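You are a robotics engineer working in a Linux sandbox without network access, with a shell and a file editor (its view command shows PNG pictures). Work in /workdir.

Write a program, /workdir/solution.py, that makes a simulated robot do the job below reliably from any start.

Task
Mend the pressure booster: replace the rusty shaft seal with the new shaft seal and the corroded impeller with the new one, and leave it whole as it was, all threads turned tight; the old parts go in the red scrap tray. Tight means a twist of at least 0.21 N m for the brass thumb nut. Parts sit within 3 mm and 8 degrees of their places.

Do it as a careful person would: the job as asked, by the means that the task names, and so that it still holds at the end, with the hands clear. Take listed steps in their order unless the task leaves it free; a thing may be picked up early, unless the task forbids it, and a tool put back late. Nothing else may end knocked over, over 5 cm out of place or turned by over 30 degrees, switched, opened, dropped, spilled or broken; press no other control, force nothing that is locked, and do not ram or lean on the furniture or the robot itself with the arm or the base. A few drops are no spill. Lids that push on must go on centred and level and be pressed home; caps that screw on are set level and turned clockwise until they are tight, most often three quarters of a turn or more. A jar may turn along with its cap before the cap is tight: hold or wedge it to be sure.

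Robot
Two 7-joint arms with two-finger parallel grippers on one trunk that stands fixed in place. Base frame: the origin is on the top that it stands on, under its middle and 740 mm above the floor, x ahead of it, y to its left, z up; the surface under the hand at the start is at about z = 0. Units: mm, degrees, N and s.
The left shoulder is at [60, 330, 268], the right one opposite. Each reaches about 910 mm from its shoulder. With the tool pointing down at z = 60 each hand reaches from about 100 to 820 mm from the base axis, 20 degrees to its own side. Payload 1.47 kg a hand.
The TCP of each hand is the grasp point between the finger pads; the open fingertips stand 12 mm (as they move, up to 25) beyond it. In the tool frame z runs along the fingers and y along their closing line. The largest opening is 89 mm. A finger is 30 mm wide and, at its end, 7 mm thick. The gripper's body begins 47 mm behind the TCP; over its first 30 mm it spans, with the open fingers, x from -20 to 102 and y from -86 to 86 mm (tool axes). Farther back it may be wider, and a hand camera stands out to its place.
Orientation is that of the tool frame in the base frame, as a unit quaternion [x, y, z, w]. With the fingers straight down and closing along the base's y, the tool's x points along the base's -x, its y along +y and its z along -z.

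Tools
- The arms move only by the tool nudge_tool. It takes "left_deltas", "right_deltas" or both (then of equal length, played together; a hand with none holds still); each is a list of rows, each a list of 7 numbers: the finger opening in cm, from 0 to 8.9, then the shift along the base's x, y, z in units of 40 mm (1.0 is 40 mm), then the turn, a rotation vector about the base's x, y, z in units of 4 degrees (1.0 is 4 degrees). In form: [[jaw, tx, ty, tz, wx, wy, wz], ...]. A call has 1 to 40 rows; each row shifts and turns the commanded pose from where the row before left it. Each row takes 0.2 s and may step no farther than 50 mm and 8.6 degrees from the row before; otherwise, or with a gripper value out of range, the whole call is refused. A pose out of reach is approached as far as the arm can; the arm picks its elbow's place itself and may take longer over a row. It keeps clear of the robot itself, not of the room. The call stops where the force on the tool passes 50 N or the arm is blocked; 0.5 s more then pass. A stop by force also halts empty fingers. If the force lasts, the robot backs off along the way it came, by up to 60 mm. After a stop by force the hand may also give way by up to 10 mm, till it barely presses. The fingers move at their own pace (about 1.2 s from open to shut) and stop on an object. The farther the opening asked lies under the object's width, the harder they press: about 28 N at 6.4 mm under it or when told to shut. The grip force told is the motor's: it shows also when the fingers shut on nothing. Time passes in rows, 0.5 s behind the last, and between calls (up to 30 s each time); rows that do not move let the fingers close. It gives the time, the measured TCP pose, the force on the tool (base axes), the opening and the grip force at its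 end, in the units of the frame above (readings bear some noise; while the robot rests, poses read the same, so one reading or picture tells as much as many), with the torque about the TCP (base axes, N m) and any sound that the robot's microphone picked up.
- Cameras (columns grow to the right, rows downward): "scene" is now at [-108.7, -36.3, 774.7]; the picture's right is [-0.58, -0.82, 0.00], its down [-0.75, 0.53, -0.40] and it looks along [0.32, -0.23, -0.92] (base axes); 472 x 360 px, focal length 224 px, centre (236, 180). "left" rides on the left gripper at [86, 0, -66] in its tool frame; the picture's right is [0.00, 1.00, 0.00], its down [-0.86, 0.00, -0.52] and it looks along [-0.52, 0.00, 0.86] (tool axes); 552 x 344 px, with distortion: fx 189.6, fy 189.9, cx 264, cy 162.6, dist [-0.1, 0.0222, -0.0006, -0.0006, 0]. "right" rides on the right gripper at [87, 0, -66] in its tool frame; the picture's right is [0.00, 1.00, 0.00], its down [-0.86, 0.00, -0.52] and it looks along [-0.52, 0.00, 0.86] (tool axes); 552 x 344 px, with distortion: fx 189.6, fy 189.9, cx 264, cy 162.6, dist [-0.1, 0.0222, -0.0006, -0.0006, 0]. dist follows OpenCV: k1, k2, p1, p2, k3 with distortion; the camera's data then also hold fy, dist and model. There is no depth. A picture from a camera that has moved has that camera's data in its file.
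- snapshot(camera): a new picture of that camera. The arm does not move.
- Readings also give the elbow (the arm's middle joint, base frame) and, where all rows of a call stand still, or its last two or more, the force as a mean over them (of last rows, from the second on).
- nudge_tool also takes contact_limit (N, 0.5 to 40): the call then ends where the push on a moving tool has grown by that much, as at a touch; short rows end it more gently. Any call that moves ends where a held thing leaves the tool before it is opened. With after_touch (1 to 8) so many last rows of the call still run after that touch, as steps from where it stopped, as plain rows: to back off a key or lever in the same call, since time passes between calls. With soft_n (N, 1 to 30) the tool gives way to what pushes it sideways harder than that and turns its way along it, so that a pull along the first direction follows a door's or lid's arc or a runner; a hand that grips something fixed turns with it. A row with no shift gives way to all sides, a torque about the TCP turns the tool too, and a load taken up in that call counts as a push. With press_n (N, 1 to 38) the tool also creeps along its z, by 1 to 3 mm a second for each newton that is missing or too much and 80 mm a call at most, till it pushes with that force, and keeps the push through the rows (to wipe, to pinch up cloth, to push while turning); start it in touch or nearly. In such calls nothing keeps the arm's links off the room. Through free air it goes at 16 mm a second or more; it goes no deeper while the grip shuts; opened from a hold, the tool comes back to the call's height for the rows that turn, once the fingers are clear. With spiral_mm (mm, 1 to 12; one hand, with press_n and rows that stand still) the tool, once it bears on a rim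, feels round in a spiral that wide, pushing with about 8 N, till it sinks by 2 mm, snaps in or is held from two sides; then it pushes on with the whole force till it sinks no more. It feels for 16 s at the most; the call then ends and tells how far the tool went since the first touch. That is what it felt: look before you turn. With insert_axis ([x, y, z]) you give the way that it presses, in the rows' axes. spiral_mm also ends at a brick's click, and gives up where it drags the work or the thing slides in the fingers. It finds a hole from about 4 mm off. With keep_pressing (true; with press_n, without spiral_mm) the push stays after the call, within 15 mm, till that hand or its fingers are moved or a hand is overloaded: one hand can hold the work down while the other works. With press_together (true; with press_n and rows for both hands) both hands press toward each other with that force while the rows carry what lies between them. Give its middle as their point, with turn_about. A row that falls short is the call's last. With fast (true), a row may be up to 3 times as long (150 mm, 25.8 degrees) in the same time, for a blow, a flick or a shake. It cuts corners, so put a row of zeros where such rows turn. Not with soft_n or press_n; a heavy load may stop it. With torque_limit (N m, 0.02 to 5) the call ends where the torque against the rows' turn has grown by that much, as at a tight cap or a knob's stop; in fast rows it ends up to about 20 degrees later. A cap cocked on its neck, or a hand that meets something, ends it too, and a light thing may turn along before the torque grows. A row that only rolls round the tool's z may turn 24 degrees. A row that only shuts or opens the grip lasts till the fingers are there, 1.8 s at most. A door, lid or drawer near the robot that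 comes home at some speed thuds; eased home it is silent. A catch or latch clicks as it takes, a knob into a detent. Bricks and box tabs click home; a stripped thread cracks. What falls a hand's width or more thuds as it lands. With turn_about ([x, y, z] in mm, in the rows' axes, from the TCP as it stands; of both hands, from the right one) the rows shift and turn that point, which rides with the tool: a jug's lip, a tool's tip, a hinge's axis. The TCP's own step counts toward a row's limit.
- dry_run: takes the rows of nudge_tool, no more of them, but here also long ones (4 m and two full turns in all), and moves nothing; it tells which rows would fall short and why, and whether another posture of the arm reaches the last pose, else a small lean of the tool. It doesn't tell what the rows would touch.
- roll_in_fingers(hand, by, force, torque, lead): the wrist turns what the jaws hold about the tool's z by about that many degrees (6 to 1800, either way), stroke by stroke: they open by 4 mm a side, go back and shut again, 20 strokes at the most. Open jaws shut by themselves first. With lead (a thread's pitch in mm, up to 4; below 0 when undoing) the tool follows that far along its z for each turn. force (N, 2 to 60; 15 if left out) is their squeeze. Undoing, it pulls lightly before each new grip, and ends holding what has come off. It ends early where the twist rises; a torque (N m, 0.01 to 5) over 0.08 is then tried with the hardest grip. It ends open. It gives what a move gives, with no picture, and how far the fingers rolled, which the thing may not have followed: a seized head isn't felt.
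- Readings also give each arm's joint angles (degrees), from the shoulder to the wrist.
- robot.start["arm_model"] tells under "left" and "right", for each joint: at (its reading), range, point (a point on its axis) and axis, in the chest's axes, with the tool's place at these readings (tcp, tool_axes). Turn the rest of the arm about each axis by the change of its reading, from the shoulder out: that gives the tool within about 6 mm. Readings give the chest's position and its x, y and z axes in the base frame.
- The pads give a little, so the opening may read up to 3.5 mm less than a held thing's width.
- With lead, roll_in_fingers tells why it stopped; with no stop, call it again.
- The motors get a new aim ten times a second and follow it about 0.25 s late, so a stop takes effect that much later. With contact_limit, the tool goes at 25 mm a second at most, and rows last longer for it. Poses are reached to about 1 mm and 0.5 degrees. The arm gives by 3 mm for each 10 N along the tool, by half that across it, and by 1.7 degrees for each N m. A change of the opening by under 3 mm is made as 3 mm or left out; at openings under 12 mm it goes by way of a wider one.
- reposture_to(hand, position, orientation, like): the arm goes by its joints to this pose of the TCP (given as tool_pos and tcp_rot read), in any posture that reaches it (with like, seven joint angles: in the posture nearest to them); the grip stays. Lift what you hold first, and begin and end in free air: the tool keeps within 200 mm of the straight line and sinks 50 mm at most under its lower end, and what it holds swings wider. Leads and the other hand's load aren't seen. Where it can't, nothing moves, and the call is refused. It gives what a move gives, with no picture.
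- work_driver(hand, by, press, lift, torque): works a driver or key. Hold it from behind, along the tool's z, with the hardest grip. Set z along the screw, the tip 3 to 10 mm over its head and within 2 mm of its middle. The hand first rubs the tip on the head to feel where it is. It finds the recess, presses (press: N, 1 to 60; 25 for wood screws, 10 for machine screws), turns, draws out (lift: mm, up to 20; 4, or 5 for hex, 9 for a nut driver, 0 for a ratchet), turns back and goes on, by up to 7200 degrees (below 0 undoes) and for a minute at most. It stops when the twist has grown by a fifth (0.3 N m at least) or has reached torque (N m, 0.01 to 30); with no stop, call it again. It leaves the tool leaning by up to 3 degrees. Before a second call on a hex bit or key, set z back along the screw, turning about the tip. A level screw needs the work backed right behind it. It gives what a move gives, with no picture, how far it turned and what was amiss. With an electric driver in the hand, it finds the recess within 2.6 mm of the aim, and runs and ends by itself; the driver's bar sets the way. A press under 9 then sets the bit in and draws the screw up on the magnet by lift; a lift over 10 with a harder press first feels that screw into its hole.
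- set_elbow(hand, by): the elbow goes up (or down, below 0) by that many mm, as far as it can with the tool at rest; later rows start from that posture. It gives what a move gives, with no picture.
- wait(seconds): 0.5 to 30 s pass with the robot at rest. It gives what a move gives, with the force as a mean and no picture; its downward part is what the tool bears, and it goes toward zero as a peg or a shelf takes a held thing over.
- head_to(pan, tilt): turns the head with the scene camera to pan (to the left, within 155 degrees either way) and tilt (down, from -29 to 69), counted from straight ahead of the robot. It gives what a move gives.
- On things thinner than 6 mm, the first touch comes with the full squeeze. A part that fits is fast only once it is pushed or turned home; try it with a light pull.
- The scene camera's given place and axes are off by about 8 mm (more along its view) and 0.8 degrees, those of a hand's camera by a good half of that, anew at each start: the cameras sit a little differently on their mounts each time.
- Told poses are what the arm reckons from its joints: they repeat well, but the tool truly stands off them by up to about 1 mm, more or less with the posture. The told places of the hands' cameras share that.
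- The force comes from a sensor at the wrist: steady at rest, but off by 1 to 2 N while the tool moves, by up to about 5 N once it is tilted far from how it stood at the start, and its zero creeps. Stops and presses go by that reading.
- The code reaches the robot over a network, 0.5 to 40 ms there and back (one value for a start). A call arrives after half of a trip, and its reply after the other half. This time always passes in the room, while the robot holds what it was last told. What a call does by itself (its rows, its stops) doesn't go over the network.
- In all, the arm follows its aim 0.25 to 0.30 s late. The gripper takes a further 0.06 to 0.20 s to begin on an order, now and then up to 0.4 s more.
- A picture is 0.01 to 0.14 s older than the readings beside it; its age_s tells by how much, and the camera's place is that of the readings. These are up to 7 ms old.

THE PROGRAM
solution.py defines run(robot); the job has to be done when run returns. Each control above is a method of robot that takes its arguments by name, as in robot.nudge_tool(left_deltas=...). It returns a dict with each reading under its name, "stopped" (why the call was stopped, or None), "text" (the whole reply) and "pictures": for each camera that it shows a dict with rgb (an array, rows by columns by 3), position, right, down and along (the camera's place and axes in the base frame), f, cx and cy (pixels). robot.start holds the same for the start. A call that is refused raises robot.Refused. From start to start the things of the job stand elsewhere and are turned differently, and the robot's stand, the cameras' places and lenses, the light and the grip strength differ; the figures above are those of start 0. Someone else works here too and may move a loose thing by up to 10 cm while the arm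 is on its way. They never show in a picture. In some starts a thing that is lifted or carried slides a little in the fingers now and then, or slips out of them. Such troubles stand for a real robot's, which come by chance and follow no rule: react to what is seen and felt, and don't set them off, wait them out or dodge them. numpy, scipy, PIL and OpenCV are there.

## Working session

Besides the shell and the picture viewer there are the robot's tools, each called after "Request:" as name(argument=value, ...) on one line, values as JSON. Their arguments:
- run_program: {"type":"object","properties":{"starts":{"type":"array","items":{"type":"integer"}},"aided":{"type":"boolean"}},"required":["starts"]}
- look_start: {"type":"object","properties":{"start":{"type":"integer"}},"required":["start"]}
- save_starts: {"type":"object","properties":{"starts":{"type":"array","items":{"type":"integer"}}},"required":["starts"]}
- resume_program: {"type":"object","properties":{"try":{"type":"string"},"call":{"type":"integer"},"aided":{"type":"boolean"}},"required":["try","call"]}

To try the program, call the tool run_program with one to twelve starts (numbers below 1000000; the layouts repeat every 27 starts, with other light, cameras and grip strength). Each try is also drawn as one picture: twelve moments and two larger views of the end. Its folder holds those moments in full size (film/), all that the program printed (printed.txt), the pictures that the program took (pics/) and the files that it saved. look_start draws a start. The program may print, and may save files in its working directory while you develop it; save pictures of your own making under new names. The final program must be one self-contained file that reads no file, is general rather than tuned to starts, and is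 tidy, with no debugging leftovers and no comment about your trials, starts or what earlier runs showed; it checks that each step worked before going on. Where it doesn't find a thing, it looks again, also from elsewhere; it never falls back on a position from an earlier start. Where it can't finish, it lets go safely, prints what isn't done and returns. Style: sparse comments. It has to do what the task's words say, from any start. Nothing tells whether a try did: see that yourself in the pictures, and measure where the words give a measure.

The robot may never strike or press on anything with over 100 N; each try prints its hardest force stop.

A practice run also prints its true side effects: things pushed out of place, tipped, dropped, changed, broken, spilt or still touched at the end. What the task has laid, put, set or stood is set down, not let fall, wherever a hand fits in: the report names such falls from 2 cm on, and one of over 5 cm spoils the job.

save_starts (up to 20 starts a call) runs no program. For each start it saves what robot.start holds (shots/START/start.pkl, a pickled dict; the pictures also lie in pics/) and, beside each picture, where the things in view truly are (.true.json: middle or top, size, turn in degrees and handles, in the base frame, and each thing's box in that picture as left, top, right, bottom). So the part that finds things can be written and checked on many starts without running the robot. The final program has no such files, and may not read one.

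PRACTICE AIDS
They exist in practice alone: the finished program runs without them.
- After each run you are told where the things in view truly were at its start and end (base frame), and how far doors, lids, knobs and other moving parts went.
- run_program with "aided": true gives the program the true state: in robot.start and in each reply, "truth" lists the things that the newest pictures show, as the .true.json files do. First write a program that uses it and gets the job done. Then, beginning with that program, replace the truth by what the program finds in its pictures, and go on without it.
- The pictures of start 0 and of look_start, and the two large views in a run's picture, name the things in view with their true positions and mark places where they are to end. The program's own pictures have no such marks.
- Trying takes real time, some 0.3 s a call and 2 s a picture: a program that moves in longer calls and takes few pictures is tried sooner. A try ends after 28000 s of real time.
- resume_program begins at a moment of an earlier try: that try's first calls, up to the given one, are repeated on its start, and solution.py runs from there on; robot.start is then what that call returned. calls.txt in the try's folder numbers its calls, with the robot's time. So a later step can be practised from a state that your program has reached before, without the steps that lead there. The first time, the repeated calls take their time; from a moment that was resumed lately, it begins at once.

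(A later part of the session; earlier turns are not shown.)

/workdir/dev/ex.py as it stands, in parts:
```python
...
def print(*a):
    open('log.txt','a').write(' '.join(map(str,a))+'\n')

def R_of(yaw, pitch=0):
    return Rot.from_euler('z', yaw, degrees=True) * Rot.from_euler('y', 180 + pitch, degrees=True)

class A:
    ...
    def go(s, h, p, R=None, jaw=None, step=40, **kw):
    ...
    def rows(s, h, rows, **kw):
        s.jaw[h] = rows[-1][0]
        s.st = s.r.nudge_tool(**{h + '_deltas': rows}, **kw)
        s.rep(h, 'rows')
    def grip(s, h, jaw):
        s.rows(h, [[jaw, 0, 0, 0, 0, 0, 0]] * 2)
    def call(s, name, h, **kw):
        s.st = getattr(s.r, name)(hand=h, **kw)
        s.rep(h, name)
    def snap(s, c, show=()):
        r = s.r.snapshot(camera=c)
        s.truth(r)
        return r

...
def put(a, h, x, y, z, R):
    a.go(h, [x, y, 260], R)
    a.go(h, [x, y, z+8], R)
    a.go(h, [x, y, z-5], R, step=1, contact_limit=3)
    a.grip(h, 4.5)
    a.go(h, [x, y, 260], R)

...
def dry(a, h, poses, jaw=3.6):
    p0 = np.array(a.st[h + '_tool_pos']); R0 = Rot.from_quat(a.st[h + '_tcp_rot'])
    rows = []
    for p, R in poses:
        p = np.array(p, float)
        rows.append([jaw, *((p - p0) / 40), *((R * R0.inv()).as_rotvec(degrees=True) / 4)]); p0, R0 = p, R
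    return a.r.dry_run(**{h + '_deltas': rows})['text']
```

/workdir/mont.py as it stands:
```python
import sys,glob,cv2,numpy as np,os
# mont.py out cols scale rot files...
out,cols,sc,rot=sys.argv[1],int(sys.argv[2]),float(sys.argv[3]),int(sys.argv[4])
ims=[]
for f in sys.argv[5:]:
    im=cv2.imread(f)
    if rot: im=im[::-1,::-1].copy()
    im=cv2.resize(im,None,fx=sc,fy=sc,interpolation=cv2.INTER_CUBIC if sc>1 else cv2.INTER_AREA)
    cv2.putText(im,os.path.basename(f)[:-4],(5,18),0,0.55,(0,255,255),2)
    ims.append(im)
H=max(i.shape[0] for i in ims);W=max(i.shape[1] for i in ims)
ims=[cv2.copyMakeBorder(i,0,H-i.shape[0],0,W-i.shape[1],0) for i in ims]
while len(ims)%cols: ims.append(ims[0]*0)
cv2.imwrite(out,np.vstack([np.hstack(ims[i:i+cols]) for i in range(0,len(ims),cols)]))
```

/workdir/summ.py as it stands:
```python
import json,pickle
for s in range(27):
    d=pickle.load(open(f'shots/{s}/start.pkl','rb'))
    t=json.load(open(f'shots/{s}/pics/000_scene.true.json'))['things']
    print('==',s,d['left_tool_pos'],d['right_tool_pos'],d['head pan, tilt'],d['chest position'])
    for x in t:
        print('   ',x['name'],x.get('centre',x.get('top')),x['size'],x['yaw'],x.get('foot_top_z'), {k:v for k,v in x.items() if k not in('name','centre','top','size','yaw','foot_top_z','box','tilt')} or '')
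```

Request:
resume_program(try="009_start0", call=83, aided=true)

```text
start 0: the program ran to its end; ended at 448 s after 45 calls; force stops 0; side effects: none; picture: runs/013_start0/film.png
truly, at the start (base frame, mm): new shaft seal middle [71.0, 56.0, 11.0], turned 44.0 degrees; new impeller middle [201.0, 73.0, 10.0], turned 143.0 degrees; booster casing middle [147.0, -120.0, 152.0], turned -90.0 degrees; brass thumb nut middle [210.0, -120.0, 172.0], turned -90.0 degrees; brass thumb nut middle [120.0, -65.0, 172.0], turned -90.0 degrees; brass thumb nut middle [120.0, -175.0, 172.0], turned -90.0 degrees; pump scrap top [160.0, -513.0, 4.0], turned -91.0 degrees; booster leaflet middle [438.0, 147.0, 133.0], turned -81.0 degrees; blue float middle [378.0, -340.0, 21.0], turned -79.0 degrees; grey nozzle strip middle [378.0, -620.0, 8.0], turned -76.0 degrees
truly, at the end (base frame, mm): new shaft seal middle [71.0, 56.0, 11.0], turned 44.0 degrees; new impeller middle [201.0, 73.0, 10.0], turned 143.0 degrees; booster casing middle [302.0, -461.0, 40.0], turned -116.0 degrees; brass thumb nut middle [300.0, -130.0, 8.0], turned -98.0 degrees; brass thumb nut middle [300.0, -201.0, 8.0], turned 113.0 degrees; brass thumb nut middle [301.0, -269.0, 8.0], turned 27.0 degrees; rusty shaft seal middle [148.0, -120.0, 128.0], turned -90.0 degrees; corroded impeller middle [148.0, -120.0, 149.0], turned -90.0 degrees; pump scrap top [156.0, -518.0, 4.0], turned -92.0 degrees; blue float middle [378.0, -340.0, 21.0], turned -79.0 degrees; red scrap tray middle [156.0, -518.0, 14.0], turned -92.0 degrees; grey nozzle strip middle [378.0, -620.0, 8.0], turned -76.0 degrees; booster leaflet middle [438.0, 147.0, 133.0], turned -81.0 degrees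; blue nozzle strip middle [478.0, -200.0, 8.0], turned -92.0 degrees
```

```bash
cd /workdir; R=$(ls -d runs/* | tail -1); cat $R/log.txt | cut -c1-190 | sed -n '10,17p;30,36p;46,200p'; python3 mont.py v/a.png 3 1.1 0 $(ls $R/pics/*.png | tail -n 5); tail -1 $R/calls.txt
```

```text
go 343.7 [120.4, -175.0, 240.6] F [0.0, -1.0, -0.1] T [0.15, -0.01, -0.01] gap 37.5 0.1 q [67, -68, 1, 161, 1, 88, -2] []
go 347.7 [120.6, -174.2, 240.5] F [-0.1, -0.5, -0.6] T [0.06, -0.03, -0.02] gap 37.5 0.1 q [22, -80, 26, 159, 26, 99, 97] []
go 348.7 [120.3, -176.0, 191.6] F [-0.2, -0.7, 0.0] T [0.1, -0.05, -0.01] gap 37.5 0.0 q [27, -82, 30, 167, 30, 93, 99] []
go 349.5 [120.0, -174.5, 191.2] F [-0.2, -0.7, 0.1] T [0.1, -0.04, -0.01] gap 37.5 0.1 q [27, -82, 30, 167, 30, 93, 100] []
rows 355.8 [119.7, -174.5, 193.0] F [0.3, -0.7, 0.2] T [0.1, 0.04, -0.01] gap 36.3 0.0 q [27, -82, 30, 167, 30, 93, 100] []
       brass thumb nut [120, -175, 172] 172 0 [165, 180]
rows 362.6 [119.8, -174.4, 194.3] F [0.1, -1.6, 0.3] T [0.23, -0.01, -0.01] gap 36.3 0.1 q [26, -82, 30, 167, 30, 93, 99] []
       brass thumb nut [120, -175, 173] 89 0 [166, 181]
rows 404.4 [119.5, -175.8, 201.4] F [0.7, -6.9, 2.5] T [-0.1, 0.02, -0.02] gap 26.0 22.0 q [66, -71, 3, 168, 2, 83, -3] []
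       brass thumb nut [120, -175, 179] 46 0 [171, 187]
go 407.0 [119.6, -174.5, 222.3] F [-0.3, -0.3, -0.6] T [0.03, -0.05, -0.02] gap 26.0 21.0 q [65, -70, 3, 164, 3, 86, -3] []
       brass thumb nut [120, -173, 200] 46 0 [192, 208]
go 407.8 [119.4, -175.8, 258.8] F [-0.7, -0.6, -0.3] T [0.09, -0.11, -0.01] gap 26.0 22.1 q [64, -68, 3, 158, 2, 90, -3] []
       brass thumb nut [120, -175, 237] 46 0 [229, 244]
go 409.6 [300.7, -270.4, 261.1] F [-0.1, -0.6, -0.5] T [0.07, -0.03, -0.02] gap 26.0 21.5 q [49, -53, -25, 148, -20, 82, -14] []
go 420.6 [150.0, -120.0, 195.5] F [-0.2, -0.4, 0.1] T [0.06, -0.04, -0.02] gap 55.2 0.1 q [48, -54, 17, 162, 14, 71, 53] []
rows 422.1 [150.1, -119.8, 195.3] F [0.0, -0.2, 0.3] T [0.01, 0.01, 0.01] gap 40.0 28.2 q [48, -53, 17, 162, 14, 71, 53] []
rows 423.2 [150.0, -120.8, 197.4] F [0.2, -0.5, -3.1] T [0.07, -0.03, -0.01] gap 40.0 27.9 q [48, -54, 17, 162, 14, 71, 53] []
       booster casing [147, -121, 154] -90 0 [114, 194]
rows 424.1 [149.8, -120.9, 202.4] F [-0.5, -0.4, -4.0] T [0.0, -0.08, -0.01] gap 40.0 27.8 q [48, -54, 17, 161, 14, 72, 53] []
       booster casing [146, -121, 159] -90 0 [119, 199]
rows 428.7 [150.1, -120.4, 243.0] F [0.3, -0.2, -4.4] T [0.01, 0.01, -0.02] gap 40.0 28.1 q [46, -54, 15, 155, 12, 79, 53] []
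       booster casing [147, -120, 200] -90 0 [160, 240]
rows 433.3 [150.0, -120.6, 283.0] F [0.3, -0.8, -4.7] T [0.11, 0.01, -0.02] gap 40.0 27.6 q [46, -54, 13, 148, 11, 85, 54] []
       booster casing [147, -120, 240] -90 0 [199, 280]
rows 434.7 [149.8, -120.6, 282.8] F [0.0, -0.6, -4.4] T [0.09, -0.03, -0.02] gap 40.0 28.4 q [46, -54, 13, 148, 11, 85, 54] []
       booster casing [147, -120, 239] -90 0 [199, 280]
go 435.5 [150.3, -120.0, 310.0] F [0.0, -0.9, -4.3] T [0.14, -0.03, -0.01] gap 40.0 28.2 q [46, -52, 13, 143, 10, 89, 54] []
       booster casing [147, -120, 267] -90 0 [227, 307]
go 437.9 [328.8, -199.2, 310.4] F [-0.2, -0.7, -4.2] T [0.09, -0.06, -0.01] gap 40.0 27.2 q [37, -36, -8, 135, -5, 81, 31] []
       booster casing [325, -199, 267] -90 0 [227, 308]
       corroded impeller [148, -120, 149] -90 0 [139, 159]
go 440.7 [311.3, -469.2, 309.2] F [0.3, -1.0, -4.1] T [0.14, 0.0, -0.01] gap 40.0 28.2 q [19, -48, -32, 135, -23, 88, 17] []
       booster casing [309, -468, 260] -110 2 [218, 303]
       booster casing [309, -468, 261] -110 2 [218, 303]
       rusty shaft seal [148, -120, 128] -90 0 [117, 139]
go 442.5 [309.9, -471.6, 260.6] F [0.0, -0.2, -4.0] T [0.02, -0.03, -0.02] gap 40.0 27.6 q [18, -49, -35, 143, -26, 81, 17] []
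       booster casing [308, -470, 212] -111 2 [169, 255]
go 444.1 [310.4, -470.5, 95.2] F [0.3, 1.1, 5.2] T [0.21, 0.03, -0.08] gap 40.0 28.5 q [19, -35, -54, 162, -38, 48, 19] []
       booster casing [305, -468, 48] -111 6 [0, 95]
go 445.0 [310.1, -470.1, 95.1] F [0.5, -0.6, -3.3] T [0.12, 0.0, -0.03] gap 40.0 27.9 q [19, -35, -54, 162, -38, 48, 19] ["stopped in row 2 (right hand): the force on the tool changed by as 
       booster casing [305, -467, 48] -111 6 [0, 95]
rows 446.4 [309.5, -469.6, 95.1] F [0.1, -0.7, -0.3] T [0.1, 0.01, -0.02] gap 49.6 0.0 q [19, -35, -54, 162, -38, 48, 19] []
       booster casing [302, -461, 40] -116 0 [0, 80]
go 447.9 [310.1, -469.5, 259.9] F [-0.1, -0.9, 0.4] T [0.13, -0.04, -0.02] gap 49.6 0.0 q [18, -49, -35, 143, -26, 81, 18] []
128 447.9 s nudge_tool
```

View /workdir/v/a.png

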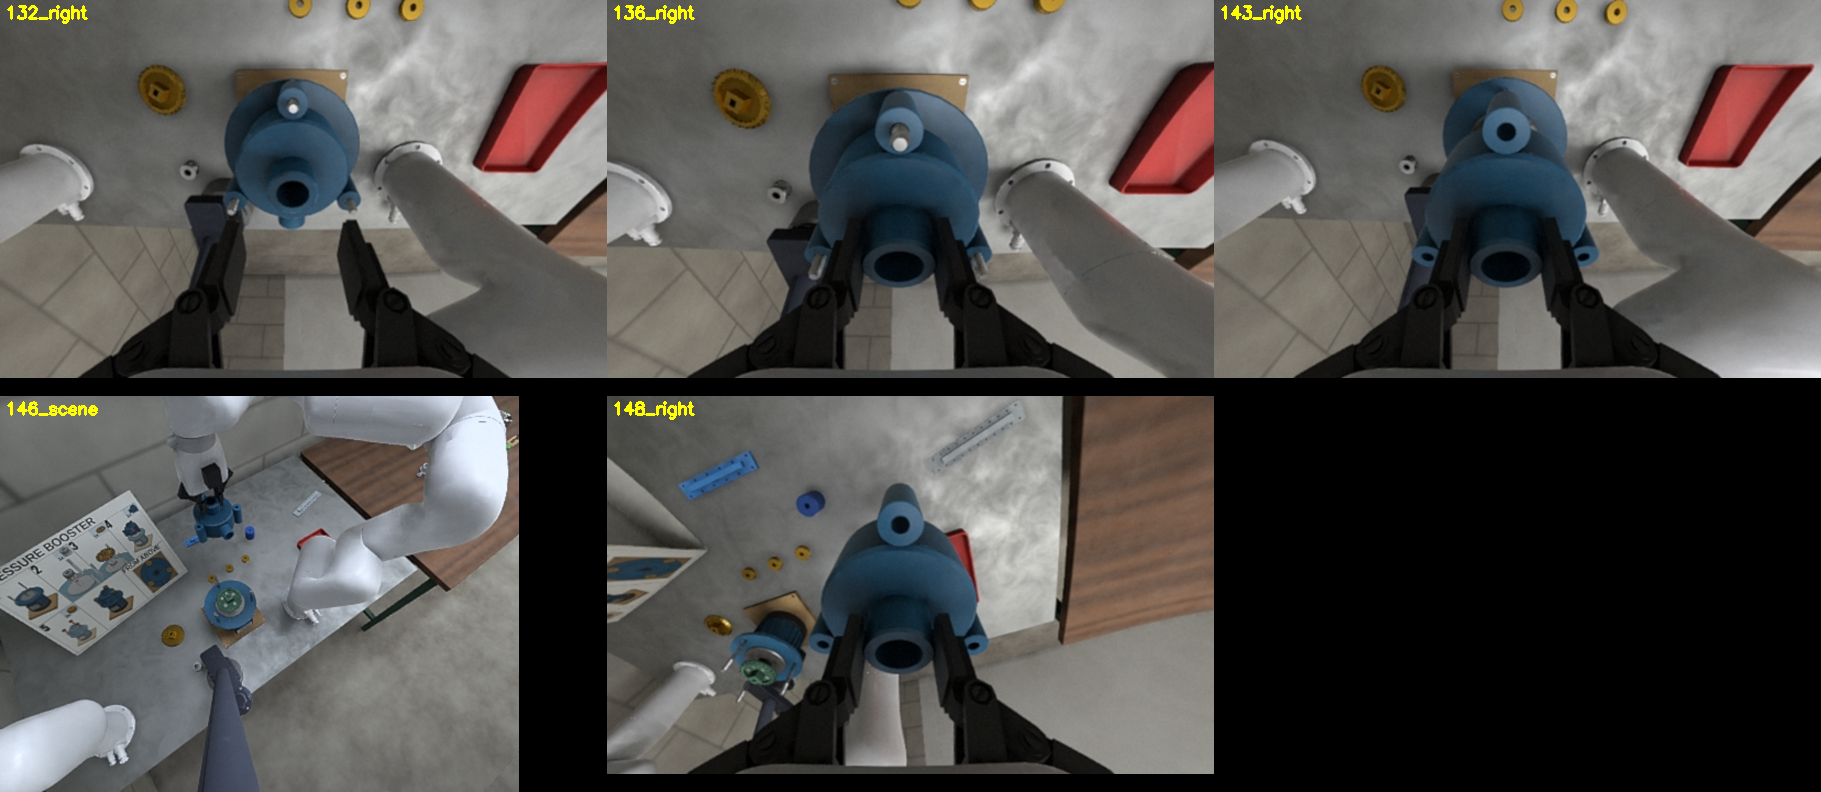

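```bash
cd /workdir; cat dev/ex.py > solution.py; cat >> solution.py <<'E'
def run(robot):
    a = A(robot); h = 'right'
    a.call('reposture_to', h, position=[200,-120,280], orientation=list(R_of(180).as_quat()), like=[56,-50,0,150,0,70,56])
    a.grip(h, 4.0)
    a.go(h, [150, -120, 260], R_of(180)); a.snap(h)
    a.go(h, [110, -120, 205], R_of(180)); a.snap(h)
    a.go(h, [150, -120, 205], R_of(180))
    a.go(h, [150, -120, 174], R_of(180)); a.go(h, [150, -120, 174], R_of(180))
    a.grip(h, 0); a.snap(h)
    for k in range(4):
        a.rows(h, [[0,0,0,1/40,0,0,0]]*(3 if k < 3 else 20), contact_limit=30)
    a.go(h, [150, -120, 260]); a.snap(h)
    a.go(h, [330, -330, 260], R_of(140))
    put(a, h, 190, -518, 44, R_of(120))
    a.go(h, [330, -330, 260], R_of(140))
    a.call('reposture_to', h, position=[200,-120,280], orientation=list(R_of(180).as_quat()), like=[56,-50,0,150,0,70,56])
    a.go(h, [110, -120, 205], R_of(180), jaw=4.0); a.snap(h)
    a.go(h, [150, -120, 205], R_of(180))
    a.go(h, [150, -120, 147], R_of(180)); a.go(h, [150, -120, 147], R_of(180))
    a.grip(h, 0); a.snap(h)
    for k in range(5):
        a.rows(h, [[0,0,0,1/40,0,0,0]]*(3 if k < 3 else 20), contact_limit=30)
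    a.go(h, [150, -120, 260]); a.snap(h)
    a.go(h, [330, -330, 260], R_of(140))
    put(a, h, 120, -530, 35, R_of(120))
    a.snap(h)
    a.go(h, [330, -330, 260], R_of(140))
    a.call('reposture_to', h, position=[200,-120,280], orientation=list(R_of(180).as_quat()), like=[56,-50,0,150,0,70,56])
    a.go(h, [110, -120, 205], R_of(180), jaw=4.0); a.snap(h)
    a.go(h, [150, -120, 205], R_of(180))
    a.go(h, [150, -120, 150], R_of(180)); a.snap(h)
    a.go(h, [150, -120, 205], R_of(180))
    a.go(h, [150, -120, 205], R_of(270))
    a.go(h, [150, -120, 165], R_of(270)); a.snap(h)
    a.go(h, [150, -120, 260], R_of(270)); a.snap(h)
E
```

```text
(no output)
```

Request:
resume_program(try="013_start0", call=128, aided=true)

```text
start 0: the program ran to its end; ended at 527 s after 59 calls; force stops 0; side effects: none; picture: runs/014_start0/film.png
truly, at the start (base frame, mm): new shaft seal middle [71.0, 56.0, 11.0], turned 44.0 degrees; new impeller middle [201.0, 73.0, 10.0], turned 143.0 degrees; booster casing middle [147.0, -120.0, 152.0], turned -90.0 degrees; brass thumb nut middle [210.0, -120.0, 172.0], turned -90.0 degrees; brass thumb nut middle [120.0, -65.0, 172.0], turned -90.0 degrees; brass thumb nut middle [120.0, -175.0, 172.0], turned -90.0 degrees; pump scrap top [160.0, -513.0, 4.0], turned -91.0 degrees; booster leaflet middle [438.0, 147.0, 133.0], turned -81.0 degrees; blue float middle [378.0, -340.0, 21.0], turned -79.0 degrees; grey nozzle strip middle [378.0, -620.0, 8.0], turned -76.0 degrees
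truly, at the end (base frame, mm): new shaft seal middle [71.0, 56.0, 11.0], turned 44.0 degrees; new impeller middle [201.0, 73.0, 10.0], turned 143.0 degrees; booster casing middle [304.0, -462.0, 40.0], turned -113.0 degrees; brass thumb nut middle [300.0, -130.0, 8.0], turned -98.0 degrees; brass thumb nut middle [300.0, -201.0, 8.0], turned 113.0 degrees; brass thumb nut middle [301.0, -269.0, 8.0], turned 27.0 degrees; rusty shaft seal middle [120.0, -528.0, 15.0], turned -143.0 degrees; corroded impeller middle [190.0, -516.0, 14.0], turned -150.0 degrees; pump scrap top [158.0, -515.0, 4.0], turned -91.0 degrees; booster leaflet middle [438.0, 147.0, 133.0], turned -81.0 degrees; blue float middle [378.0, -340.0, 21.0], turned -79.0 degrees; blue nozzle strip middle [478.0, -200.0, 8.0], turned -92.0 degrees
```

```bash
cd /workdir; R=$(ls -d runs/* | tail -1); cat $R/log.txt | sed 's/ T \[[^]]*\]//; s/ q \[[^]]*\]//' | cut -c1-130 | sed -n '12,72p'; python3 mont.py v/b.png 3 1.15 0 $(ls $R/pics/*.png | tail -n 12); tail -1 $R/calls.txt
```

```text
go 453.3 [150.4, -119.8, 205.5] F [-0.4, -0.7, 0.2] gap 39.7 0.1 []
go 454.1 [150.1, -120.4, 173.8] F [0.1, -0.8, 0.3] gap 39.7 0.1 []
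go 454.9 [150.1, -120.4, 173.8] F [-0.1, -0.3, 0.4] gap 39.7 0.0 []
rows 456.4 [149.7, -120.1, 173.8] F [-0.1, 0.0, 0.3] gap 20.1 27.8 []
rows 457.6 [150.0, -119.9, 176.6] F [0.0, -0.6, -1.7] gap 20.1 27.7 []
       corroded impeller [148, -120, 152] -90 0 [142, 162]
rows 458.8 [150.1, -119.9, 179.7] F [-0.3, -0.7, -1.6] gap 20.1 28.3 []
       corroded impeller [148, -120, 155] -90 0 [145, 165]
rows 460.0 [149.7, -120.0, 182.7] F [-0.1, -0.5, -0.8] gap 20.1 27.8 []
       corroded impeller [148, -120, 158] -90 0 [148, 168]
rows 464.6 [149.8, -120.4, 202.6] F [-0.2, -1.2, -1.5] gap 20.1 27.8 []
       corroded impeller [148, -120, 178] -90 0 [168, 188]
go 465.5 [150.0, -119.4, 260.2] F [-0.8, 0.0, -1.2] gap 20.1 28.6 []
       corroded impeller [148, -119, 236] -90 0 [226, 246]
       rusty shaft seal [148, -120, 128] -90 0 [117, 139]
go 468.4 [329.7, -329.9, 259.9] F [-0.1, -0.5, -1.4] gap 20.1 27.7 []
       corroded impeller [329, -328, 235] -130 0 [225, 245]
go 470.3 [189.7, -517.8, 260.0] F [-0.2, -0.4, -1.3] gap 20.1 27.7 []
       corroded impeller [189, -516, 235] -150 0 [225, 246]
go 472.9 [190.3, -517.9, 51.9] F [-0.1, -0.5, -1.3] gap 20.1 27.8 []
       corroded impeller [190, -516, 27] -150 0 [17, 37]
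go 475.8 [190.3, -518.1, 42.8] F [0.1, -0.2, 0.1] gap 20.1 27.9 ["stopped in row 12 (right hand): the force on the tool changed by
       corroded impeller [190, -516, 14] -150 0 [4, 25]
rows 477.2 [190.3, -518.1, 42.8] F [0.1, -0.5, 0.1] gap 45.0 0.0 []
       corroded impeller [190, -516, 14] -150 0 [4, 24]
go 478.9 [189.7, -518.3, 260.0] F [0.2, -1.0, 0.3] gap 45.0 0.0 []
go 480.9 [330.0, -329.7, 259.9] F [-0.2, -0.7, -0.2] gap 45.0 0.0 []
reposture_to 482.3 [200.0, -119.9, 280.2] F [-0.1, -0.4, 0.4] gap 45.0 0.0 []
go 483.4 [109.9, -120.4, 205.1] F [0.3, -1.3, 0.4] gap 39.7 0.0 []
go 484.5 [150.4, -119.9, 204.7] F [-0.1, -0.7, -0.2] gap 39.7 0.1 []
go 485.4 [149.6, -119.6, 146.7] F [0.2, -0.5, 0.2] gap 39.7 0.1 []
go 486.2 [149.9, -120.8, 147.1] F [-0.3, -0.6, 0.3] gap 39.7 0.0 []
rows 487.8 [150.0, -120.2, 148.2] F [-1.1, -2.2, 2.4] gap 27.6 27.8 []
rows 489.0 [150.0, -120.2, 148.2] F [0.7, 1.8, -4.8] gap 27.6 28.5 []
rows 490.2 [149.9, -120.6, 148.5] F [1.9, 5.0, -10.9] gap 27.6 28.5 []
rows 491.4 [149.8, -120.4, 150.4] F [2.8, 7.2, -14.8] gap 27.6 27.8 []
       rusty shaft seal [148, -120, 130] -90 0 [119, 141]
rows 495.9 [149.0, -120.5, 171.5] F [-2.6, 0.0, -12.9] gap 27.6 27.2 []
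       rusty shaft seal [147, -120, 151] -90 0 [140, 162]
rows 500.5 [149.4, -120.7, 196.4] F [-0.2, -0.6, 0.3] gap 27.6 27.7 []
       rusty shaft seal [148, -120, 176] -90 1 [165, 187]
go 501.5 [150.1, -120.1, 259.9] F [-0.2, -0.7, -0.4] gap 27.6 28.3 []
       rusty shaft seal [148, -120, 240] -90 1 [228, 251]
       rusty shaft seal [148, -120, 240] -90 1 [229, 251]
go 503.5 [330.4, -330.1, 260.1] F [-0.4, -0.3, -0.1] gap 27.6 27.3 []
       rusty shaft seal [329, -328, 240] -123 1 [229, 251]
go 505.8 [119.9, -529.7, 260.2] F [0.0, -0.6, 0.1] gap 27.6 28.1 []
       rusty shaft seal [119, -528, 240] -143 0 [229, 251]
go 507.7 [119.9, -529.4, 43.2] F [0.1, -1.0, -0.1] gap 27.6 28.1 []
       rusty shaft seal [120, -528, 23] -143 0 [12, 34]
go 510.6 [119.9, -529.8, 35.1] F [0.0, -0.8, 0.6] gap 27.6 27.7 ["stopped in row 12 (right hand): the force on the tool changed by
       rusty shaft seal [120, -528, 15] -143 1 [4, 26]
rows 512.0 [119.9, -529.8, 35.1] F [0.1, -0.6, 0.4] gap 44.3 0.0 []
       rusty shaft seal [120, -528, 15] -143 0 [4, 26]
go 513.8 [120.0, -529.0, 260.6] F [-0.1, -0.7, 0.1] gap 44.3 0.0 []
go 516.1 [329.2, -329.4, 258.6] F [0.0, -0.5, 0.0] gap 44.3 0.0 []
reposture_to 517.4 [199.5, -120.1, 280.2] F [0.0, -1.4, -0.1] gap 44.3 0.0 []
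go 518.6 [110.2, -120.5, 205.4] F [-0.6, -1.1, 0.2] gap 39.7 0.1 []
go 519.4 [150.7, -119.6, 204.4] F [0.3, -1.0, 0.0] gap 39.7 0.0 []
go 520.4 [149.8, -120.2, 149.7] F [0.3, -0.9, 0.1] gap 39.7 0.1 []
go 521.4 [149.7, -120.6, 205.4] F [0.0, -0.6, -0.4] gap 39.7 0.0 []
187 526.8 s snapshot
```

View /workdir/v/b.png

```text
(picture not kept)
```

```bash
cd /workdir
grep -A8 "go 36[0-9]" runs/009_start0/log.txt | tail -12 | cut -c1-150
cat dev/ex.py > solution.py; cat >> solution.py <<'E'
def run(robot):
    a = A(robot); h = 'right'
    # seal: leaning pick next to the pole
    R = R_of(180+30, 15)
    z = R.as_matrix()[:,2]
    g = np.array([71,56,13]) - 16*z
    a.go(h, [190, 30, 300], R, jaw=4.0)
    print(dry(a, h, [(g+[30,20,250], R), (g+[0,0,40], R), (g, R)]))
    a.go(h, g+[30,20,250], R); a.go(h, g+[10,0,50], R); a.snap(h); a.go(h, g+[0,0,30], R); a.go(h, g, R); a.go(h, g, R)
    a.grip(h, 0); a.snap(h)
    a.go(h, g+[30,20,250], R)
    a.go(h, [300,-50,260], R)
    g2 = np.array([300,-60,13]) - 16*z
    R = R_of(180-30, 15); z = R.as_matrix()[:,2]
    for dx, dy in ((2,0),(1,0),(0,0)):
        g = np.array([148+dx,-120+dy,130]) - 16*z
        if dx == 2: a.go(h, g+[0,0,120], R); a.snap(h)
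        a.go(h, g+[0,0,48], R); a.go(h, g+[0,0,48], R)
        a.go(h, g+[0,0,10], R, step=1, contact_limit=4)
    a.snap(h)
    for k in range(8):
        a.rows(h, [[0,0,0,-1/40,0,0,0]]*4, contact_limit=20)
        if a.st['stopped']: break
    a.grip(h, 4.0); a.snap(h)
    a.go(h, g+[0,0,120], R); a.snap(h)
E
```

```text
rows 361.6 [300.5, -269.4, 25.1] F [0.2, 0.1, 0.3] T [0.0, 0.02, 0.0] gap 45.3 0.0 q [53, 50, 22, 80, -21, 53, 80] []
go 364.1 [300.6, -270.1, 258.8] F [0.1, 0.2, 0.2] T [-0.03, -0.01, 0.01] gap 45.3 0.1 q [55, 40, 24, 58, -15, 85, 75] []
go 366.7 [149.6, -121.0, 261.4] F [0.0, -0.1, 0.2] T [0.01, 0.0, 0.01] gap 55.2 0.0 q [48, -4, 30, 115, 2, 68, 77] []
go 367.7 [149.7, -119.6, 197.6] F [0.0, 0.1, 0.2] T [-0.02, -0.02, -0.01] gap 55.2 0.0 q [48, 0, 31, 122, 0, 58, 79] []
go 368.5 [150.7, -119.8, 196.2] F [0.0, 0.1, 0.4] T [-0.01, -0.01, 0.0] gap 55.2 0.2 q [48, 0, 31, 122, 0, 58, 79] []
rows 370.1 [150.7, -119.2, 196.2] F [1.1, 2.4, 1.3] T [0.39, -0.04, -0.11] gap 40.0 27.4 q [48, 0, 31, 122, 0, 58, 79] []
rows 371.1 [150.7, -119.2, 196.2] F [2.3, 0.0, -6.7] T [0.2, -0.16, -0.01] gap 40.0 27.6 q [48, 0, 31, 122, 0, 58, 79] []
rows 372.1 [150.6, -119.1, 196.2] F [3.1, -4.7, -16.1] T [-0.21, -0.18, 0.09] gap 40.0 28.0 q [48, 0, 31, 122, 0, 58, 79] []
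rows 374.7 [150.3, -120.3, 226.6] F [0.2, 0.0, 0.7] T [-0.01, 0.0, 0.0] gap 21.1 1.0 q [47, -2, 31, 120, 1, 62, 78] ['stopped in row 11 (left hand): t
       booster casing [146, -120, 152] -90 0 [112, 192]
rows 379.2 [150.1, -120.0, 266.6] F [-0.1, 0.1, 0.0] T [0.0, -0.03, 0.0] gap 0.0 23.1 q [47, -4, 31, 115, 2, 69, 77] []
rows 380.6 [150.1, -120.0, 266.6] F [-0.2, 0.2, 0.0] T [-0.02, -0.03, 0.0] gap 0.0 22.5 q [47, -4, 31, 115, 2, 69, 77] []
```

Request:
resume_program(try="014_start0", call=187, aided=true)

```text
start 0: the program ran to its end; ended at 573 s after 34 calls; force stops 1, the hardest at 53 N; side effects: none; picture: runs/015_start0/film.png
truly, at the start (base frame, mm): new shaft seal middle [71.0, 56.0, 11.0], turned 44.0 degrees; new impeller middle [201.0, 73.0, 10.0], turned 143.0 degrees; booster casing middle [147.0, -120.0, 152.0], turned -90.0 degrees; brass thumb nut middle [210.0, -120.0, 172.0], turned -90.0 degrees; brass thumb nut middle [120.0, -65.0, 172.0], turned -90.0 degrees; brass thumb nut middle [120.0, -175.0, 172.0], turned -90.0 degrees; pump scrap top [160.0, -513.0, 4.0], turned -91.0 degrees; booster leaflet middle [438.0, 147.0, 133.0], turned -81.0 degrees; blue float middle [378.0, -340.0, 21.0], turned -79.0 degrees; grey nozzle strip middle [378.0, -620.0, 8.0], turned -76.0 degrees
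truly, at the end (base frame, mm): new shaft seal middle [71.0, 56.0, 11.0], turned 44.0 degrees; new impeller middle [201.0, 73.0, 10.0], turned 143.0 degrees; booster casing middle [304.0, -462.0, 40.0], turned -113.0 degrees; brass thumb nut middle [300.0, -130.0, 8.0], turned -98.0 degrees; brass thumb nut middle [300.0, -201.0, 8.0], turned 113.0 degrees; brass thumb nut middle [301.0, -269.0, 8.0], turned 27.0 degrees; rusty shaft seal middle [120.0, -528.0, 15.0], turned -157.0 degrees; corroded impeller middle [191.0, -517.0, 14.0], turned -150.0 degrees; pump scrap top [158.0, -515.0, 4.0], turned -91.0 degrees; booster leaflet middle [438.0, 147.0, 133.0], turned -81.0 degrees; blue float middle [378.0, -340.0, 21.0], turned -79.0 degrees; blue nozzle strip middle [478.0, -200.0, 8.0], turned -92.0 degrees
```

```bash
cd /workdir; R=$(ls -d runs/* | tail -1); cat $R/log.txt | sed 's/ T \[[^]]*\]//; s/ q \[[^]]*\]//; s/hand out of reach, approached as far as the arm can//' | cut -c1-170 | sed -n '10,72p'; python3 mont.py v/b.png 3 1.0 0 $(ls $R/pics/*.png | tail -n 6); tail -1 $R/calls.txt
```

```text
right hand would fall short: row 2, 3 (row 2: the arm would meet the robot's body; short by 8.0 mm and 0.0 degrees; no clear posture reaches the last pose from here; it d
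go 534.5 [96.6, 74.2, 278.8] F [-0.1, -1.0, 0.2] gap 39.7 0.2 []
go 536.3 [77.4, 53.5, 78.3] F [0.1, -1.0, -0.2] gap 39.7 0.1 []
go 537.9 [71.8, 54.1, 66.0] F [0.1, -0.7, 0.4] gap 39.7 0.2 ["right : row 1 (row 1: the arm would meet the robot's body; short by 8.0 mm and 0.0 degrees)"]
go 538.7 [71.8, 54.1, 66.0] F [0.1, -1.0, 0.4] gap 39.7 0.1 ["right : row 1 (row 1: the arm would meet the robot's body; short by 38.0 mm and 0.0 degrees)"]
go 539.5 [71.8, 54.1, 66.0] F [-0.1, -0.8, 0.6] gap 39.7 0.0 ["right : row 1 (row 1: the arm would meet the robot's body; short by 38.0 mm and 0.0 degrees)"]
rows 541.0 [70.9, 54.8, 66.1] F [0.3, -0.9, 0.3] gap 0.0 22.3 []
go 542.9 [97.7, 72.8, 278.4] F [0.3, -0.9, 0.3] gap 0.0 22.5 []
go 544.6 [299.7, -50.2, 259.2] F [-0.2, -0.3, 0.0] gap 0.0 22.8 []
go 546.8 [146.0, -117.3, 265.5] F [-0.2, -0.8, 0.2] gap 0.0 23.4 []
go 547.8 [145.9, -118.6, 194.0] F [-0.3, -0.3, 0.0] gap 0.0 22.6 []
go 548.6 [146.5, -117.7, 194.0] F [-0.2, -0.5, 0.1] gap 0.0 22.6 []
go 552.0 [146.9, -116.9, 182.1] F [-0.6, -0.5, 0.8] gap 0.0 22.9 ["stopped in row 14 (right hand): the force on the tool changed by as much as was asked; the commanded po
go 552.8 [145.7, -119.0, 193.5] F [-0.1, -0.4, 0.3] gap 0.0 22.6 []
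go 553.5 [145.2, -117.3, 193.6] F [0.2, -0.8, 0.0] gap 0.0 22.7 []
go 556.9 [145.4, -116.6, 181.7] F [-0.3, -0.4, 0.6] gap 0.0 22.9 ["stopped in row 14 (right hand): the force on the tool changed by as much as was asked; the commanded po
go 557.7 [144.1, -118.7, 193.3] F [-0.1, -0.5, -0.5] gap 0.0 22.7 []
go 558.5 [145.0, -117.6, 193.8] F [-0.3, -0.6, -0.4] gap 0.0 22.9 []
go 562.2 [144.6, -117.6, 181.9] F [-0.4, -1.0, 0.7] gap 0.0 22.9 ["stopped in row 16 (right hand): the force on the tool changed by as much as was asked; the commanded po
rows 563.6 [144.5, -116.4, 181.4] F [-0.4, -1.1, 8.2] gap 0.0 22.9 []
rows 565.0 [144.5, -116.3, 181.4] F [-0.9, -5.2, 15.8] gap 0.0 23.2 []
rows 566.3 [144.3, -116.0, 181.3] F [-1.5, -9.8, 25.8] gap 0.0 22.7 []
rows 567.7 [144.2, -115.6, 180.9] F [-1.3, -15.2, 35.5] gap 0.0 22.8 []
rows 569.1 [143.9, -115.5, 180.8] F [-1.7, -16.7, 43.9] gap 0.0 22.9 []
rows 570.0 [143.9, -115.5, 181.1] F [-0.6, -1.8, 1.9] gap 0.0 22.6 ['stopped in row 2 (right hand): the force on the tool passed its limit at 53 N (the readings are from 
rows 571.8 [143.9, -115.5, 181.1] F [-0.4, -0.7, -0.3] gap 40.0 0.0 []
go 573.0 [144.8, -118.3, 265.9] F [-0.2, -1.0, -0.4] gap 40.0 0.0 []
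221 573.1 s snapshot
```

View /workdir/v/b.png

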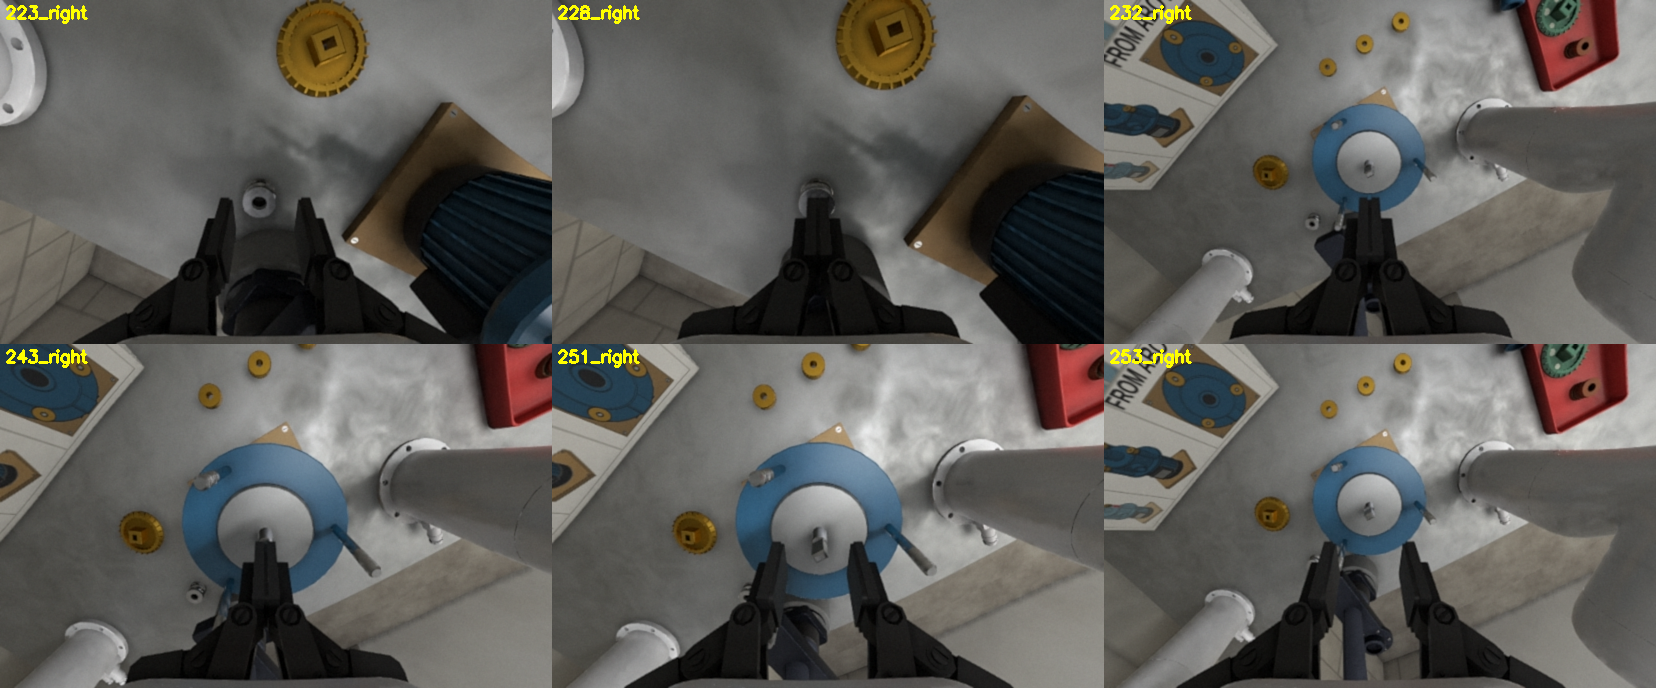

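```bash
cd /workdir
cat dev/ex.py > solution.py; cat >> solution.py <<'E'
def run(robot):
    a = A(robot); h = 'right'
    R = R_of(180+30, -20)
    z = R.as_matrix()[:,2]
    g = np.array([71,56,13]) - 14*z
    a.go(h, [190, 30, 300], R, jaw=4.0)
    a.go(h, g+[30,20,250], R); a.go(h, g+[10,0,50], R); a.go(h, g+[0,0,30], R); a.go(h, g, R); a.go(h, g, R)
    a.grip(h, 0); a.snap(h)
    if a.st[h+'_finger_gap'] < 20: return
    a.go(h, g+[30,20,250], R)
    R = R_of(180-30, -20); z = R.as_matrix()[:,2]
    for dx, dy in ((2,0),(1,0),(0,0)):
        g = np.array([148+dx,-120+dy,130]) - 14*z
        if dx == 2: a.go(h, g+[0,0,120], R); a.snap(h)
        a.go(h, g+[0,0,52], R); a.go(h, g+[0,0,50], R)
        a.go(h, g+[0,0,24], R, step=1, contact_limit=4)
        if not a.st['stopped']: break
    for k in range(9):
        a.rows(h, [[0,0,0,-1/40,0,0,0]]*4, contact_limit=20)
        if a.st['stopped'] or a.st[h+'_force'][2] > 24: break
    a.grip(h, 4.0); a.snap(h)
    a.go(h, g+[0,0,120], R); a.snap(h)
    R = R_of(180+53)
    a.go(h, [201,73,260], R); a.go(h, [201,73,36], R); a.go(h, [201,73,35], R)
    a.grip(h, 0); a.snap(h)
    a.go(h, [201,73,260], R)
    R = R_of(180)
    a.go(h, [148,-120,260], R)
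    for dx, dy in ((2,0),(1,0),(0,0)):
        g = np.array([148+dx,-120+dy,174])
        a.go(h, g+[0,0,30], R); a.go(h, g+[0,0,28], R)
        a.go(h, g+[0,0,-3], R, step=1, contact_limit=4)
        if a.st[h+'_tool_pos'][2] < 184: break
    a.grip(h, 4.0)
    a.go(h, g+[0,0,60], R); a.snap(h)
E
```

```text
(no output)
```

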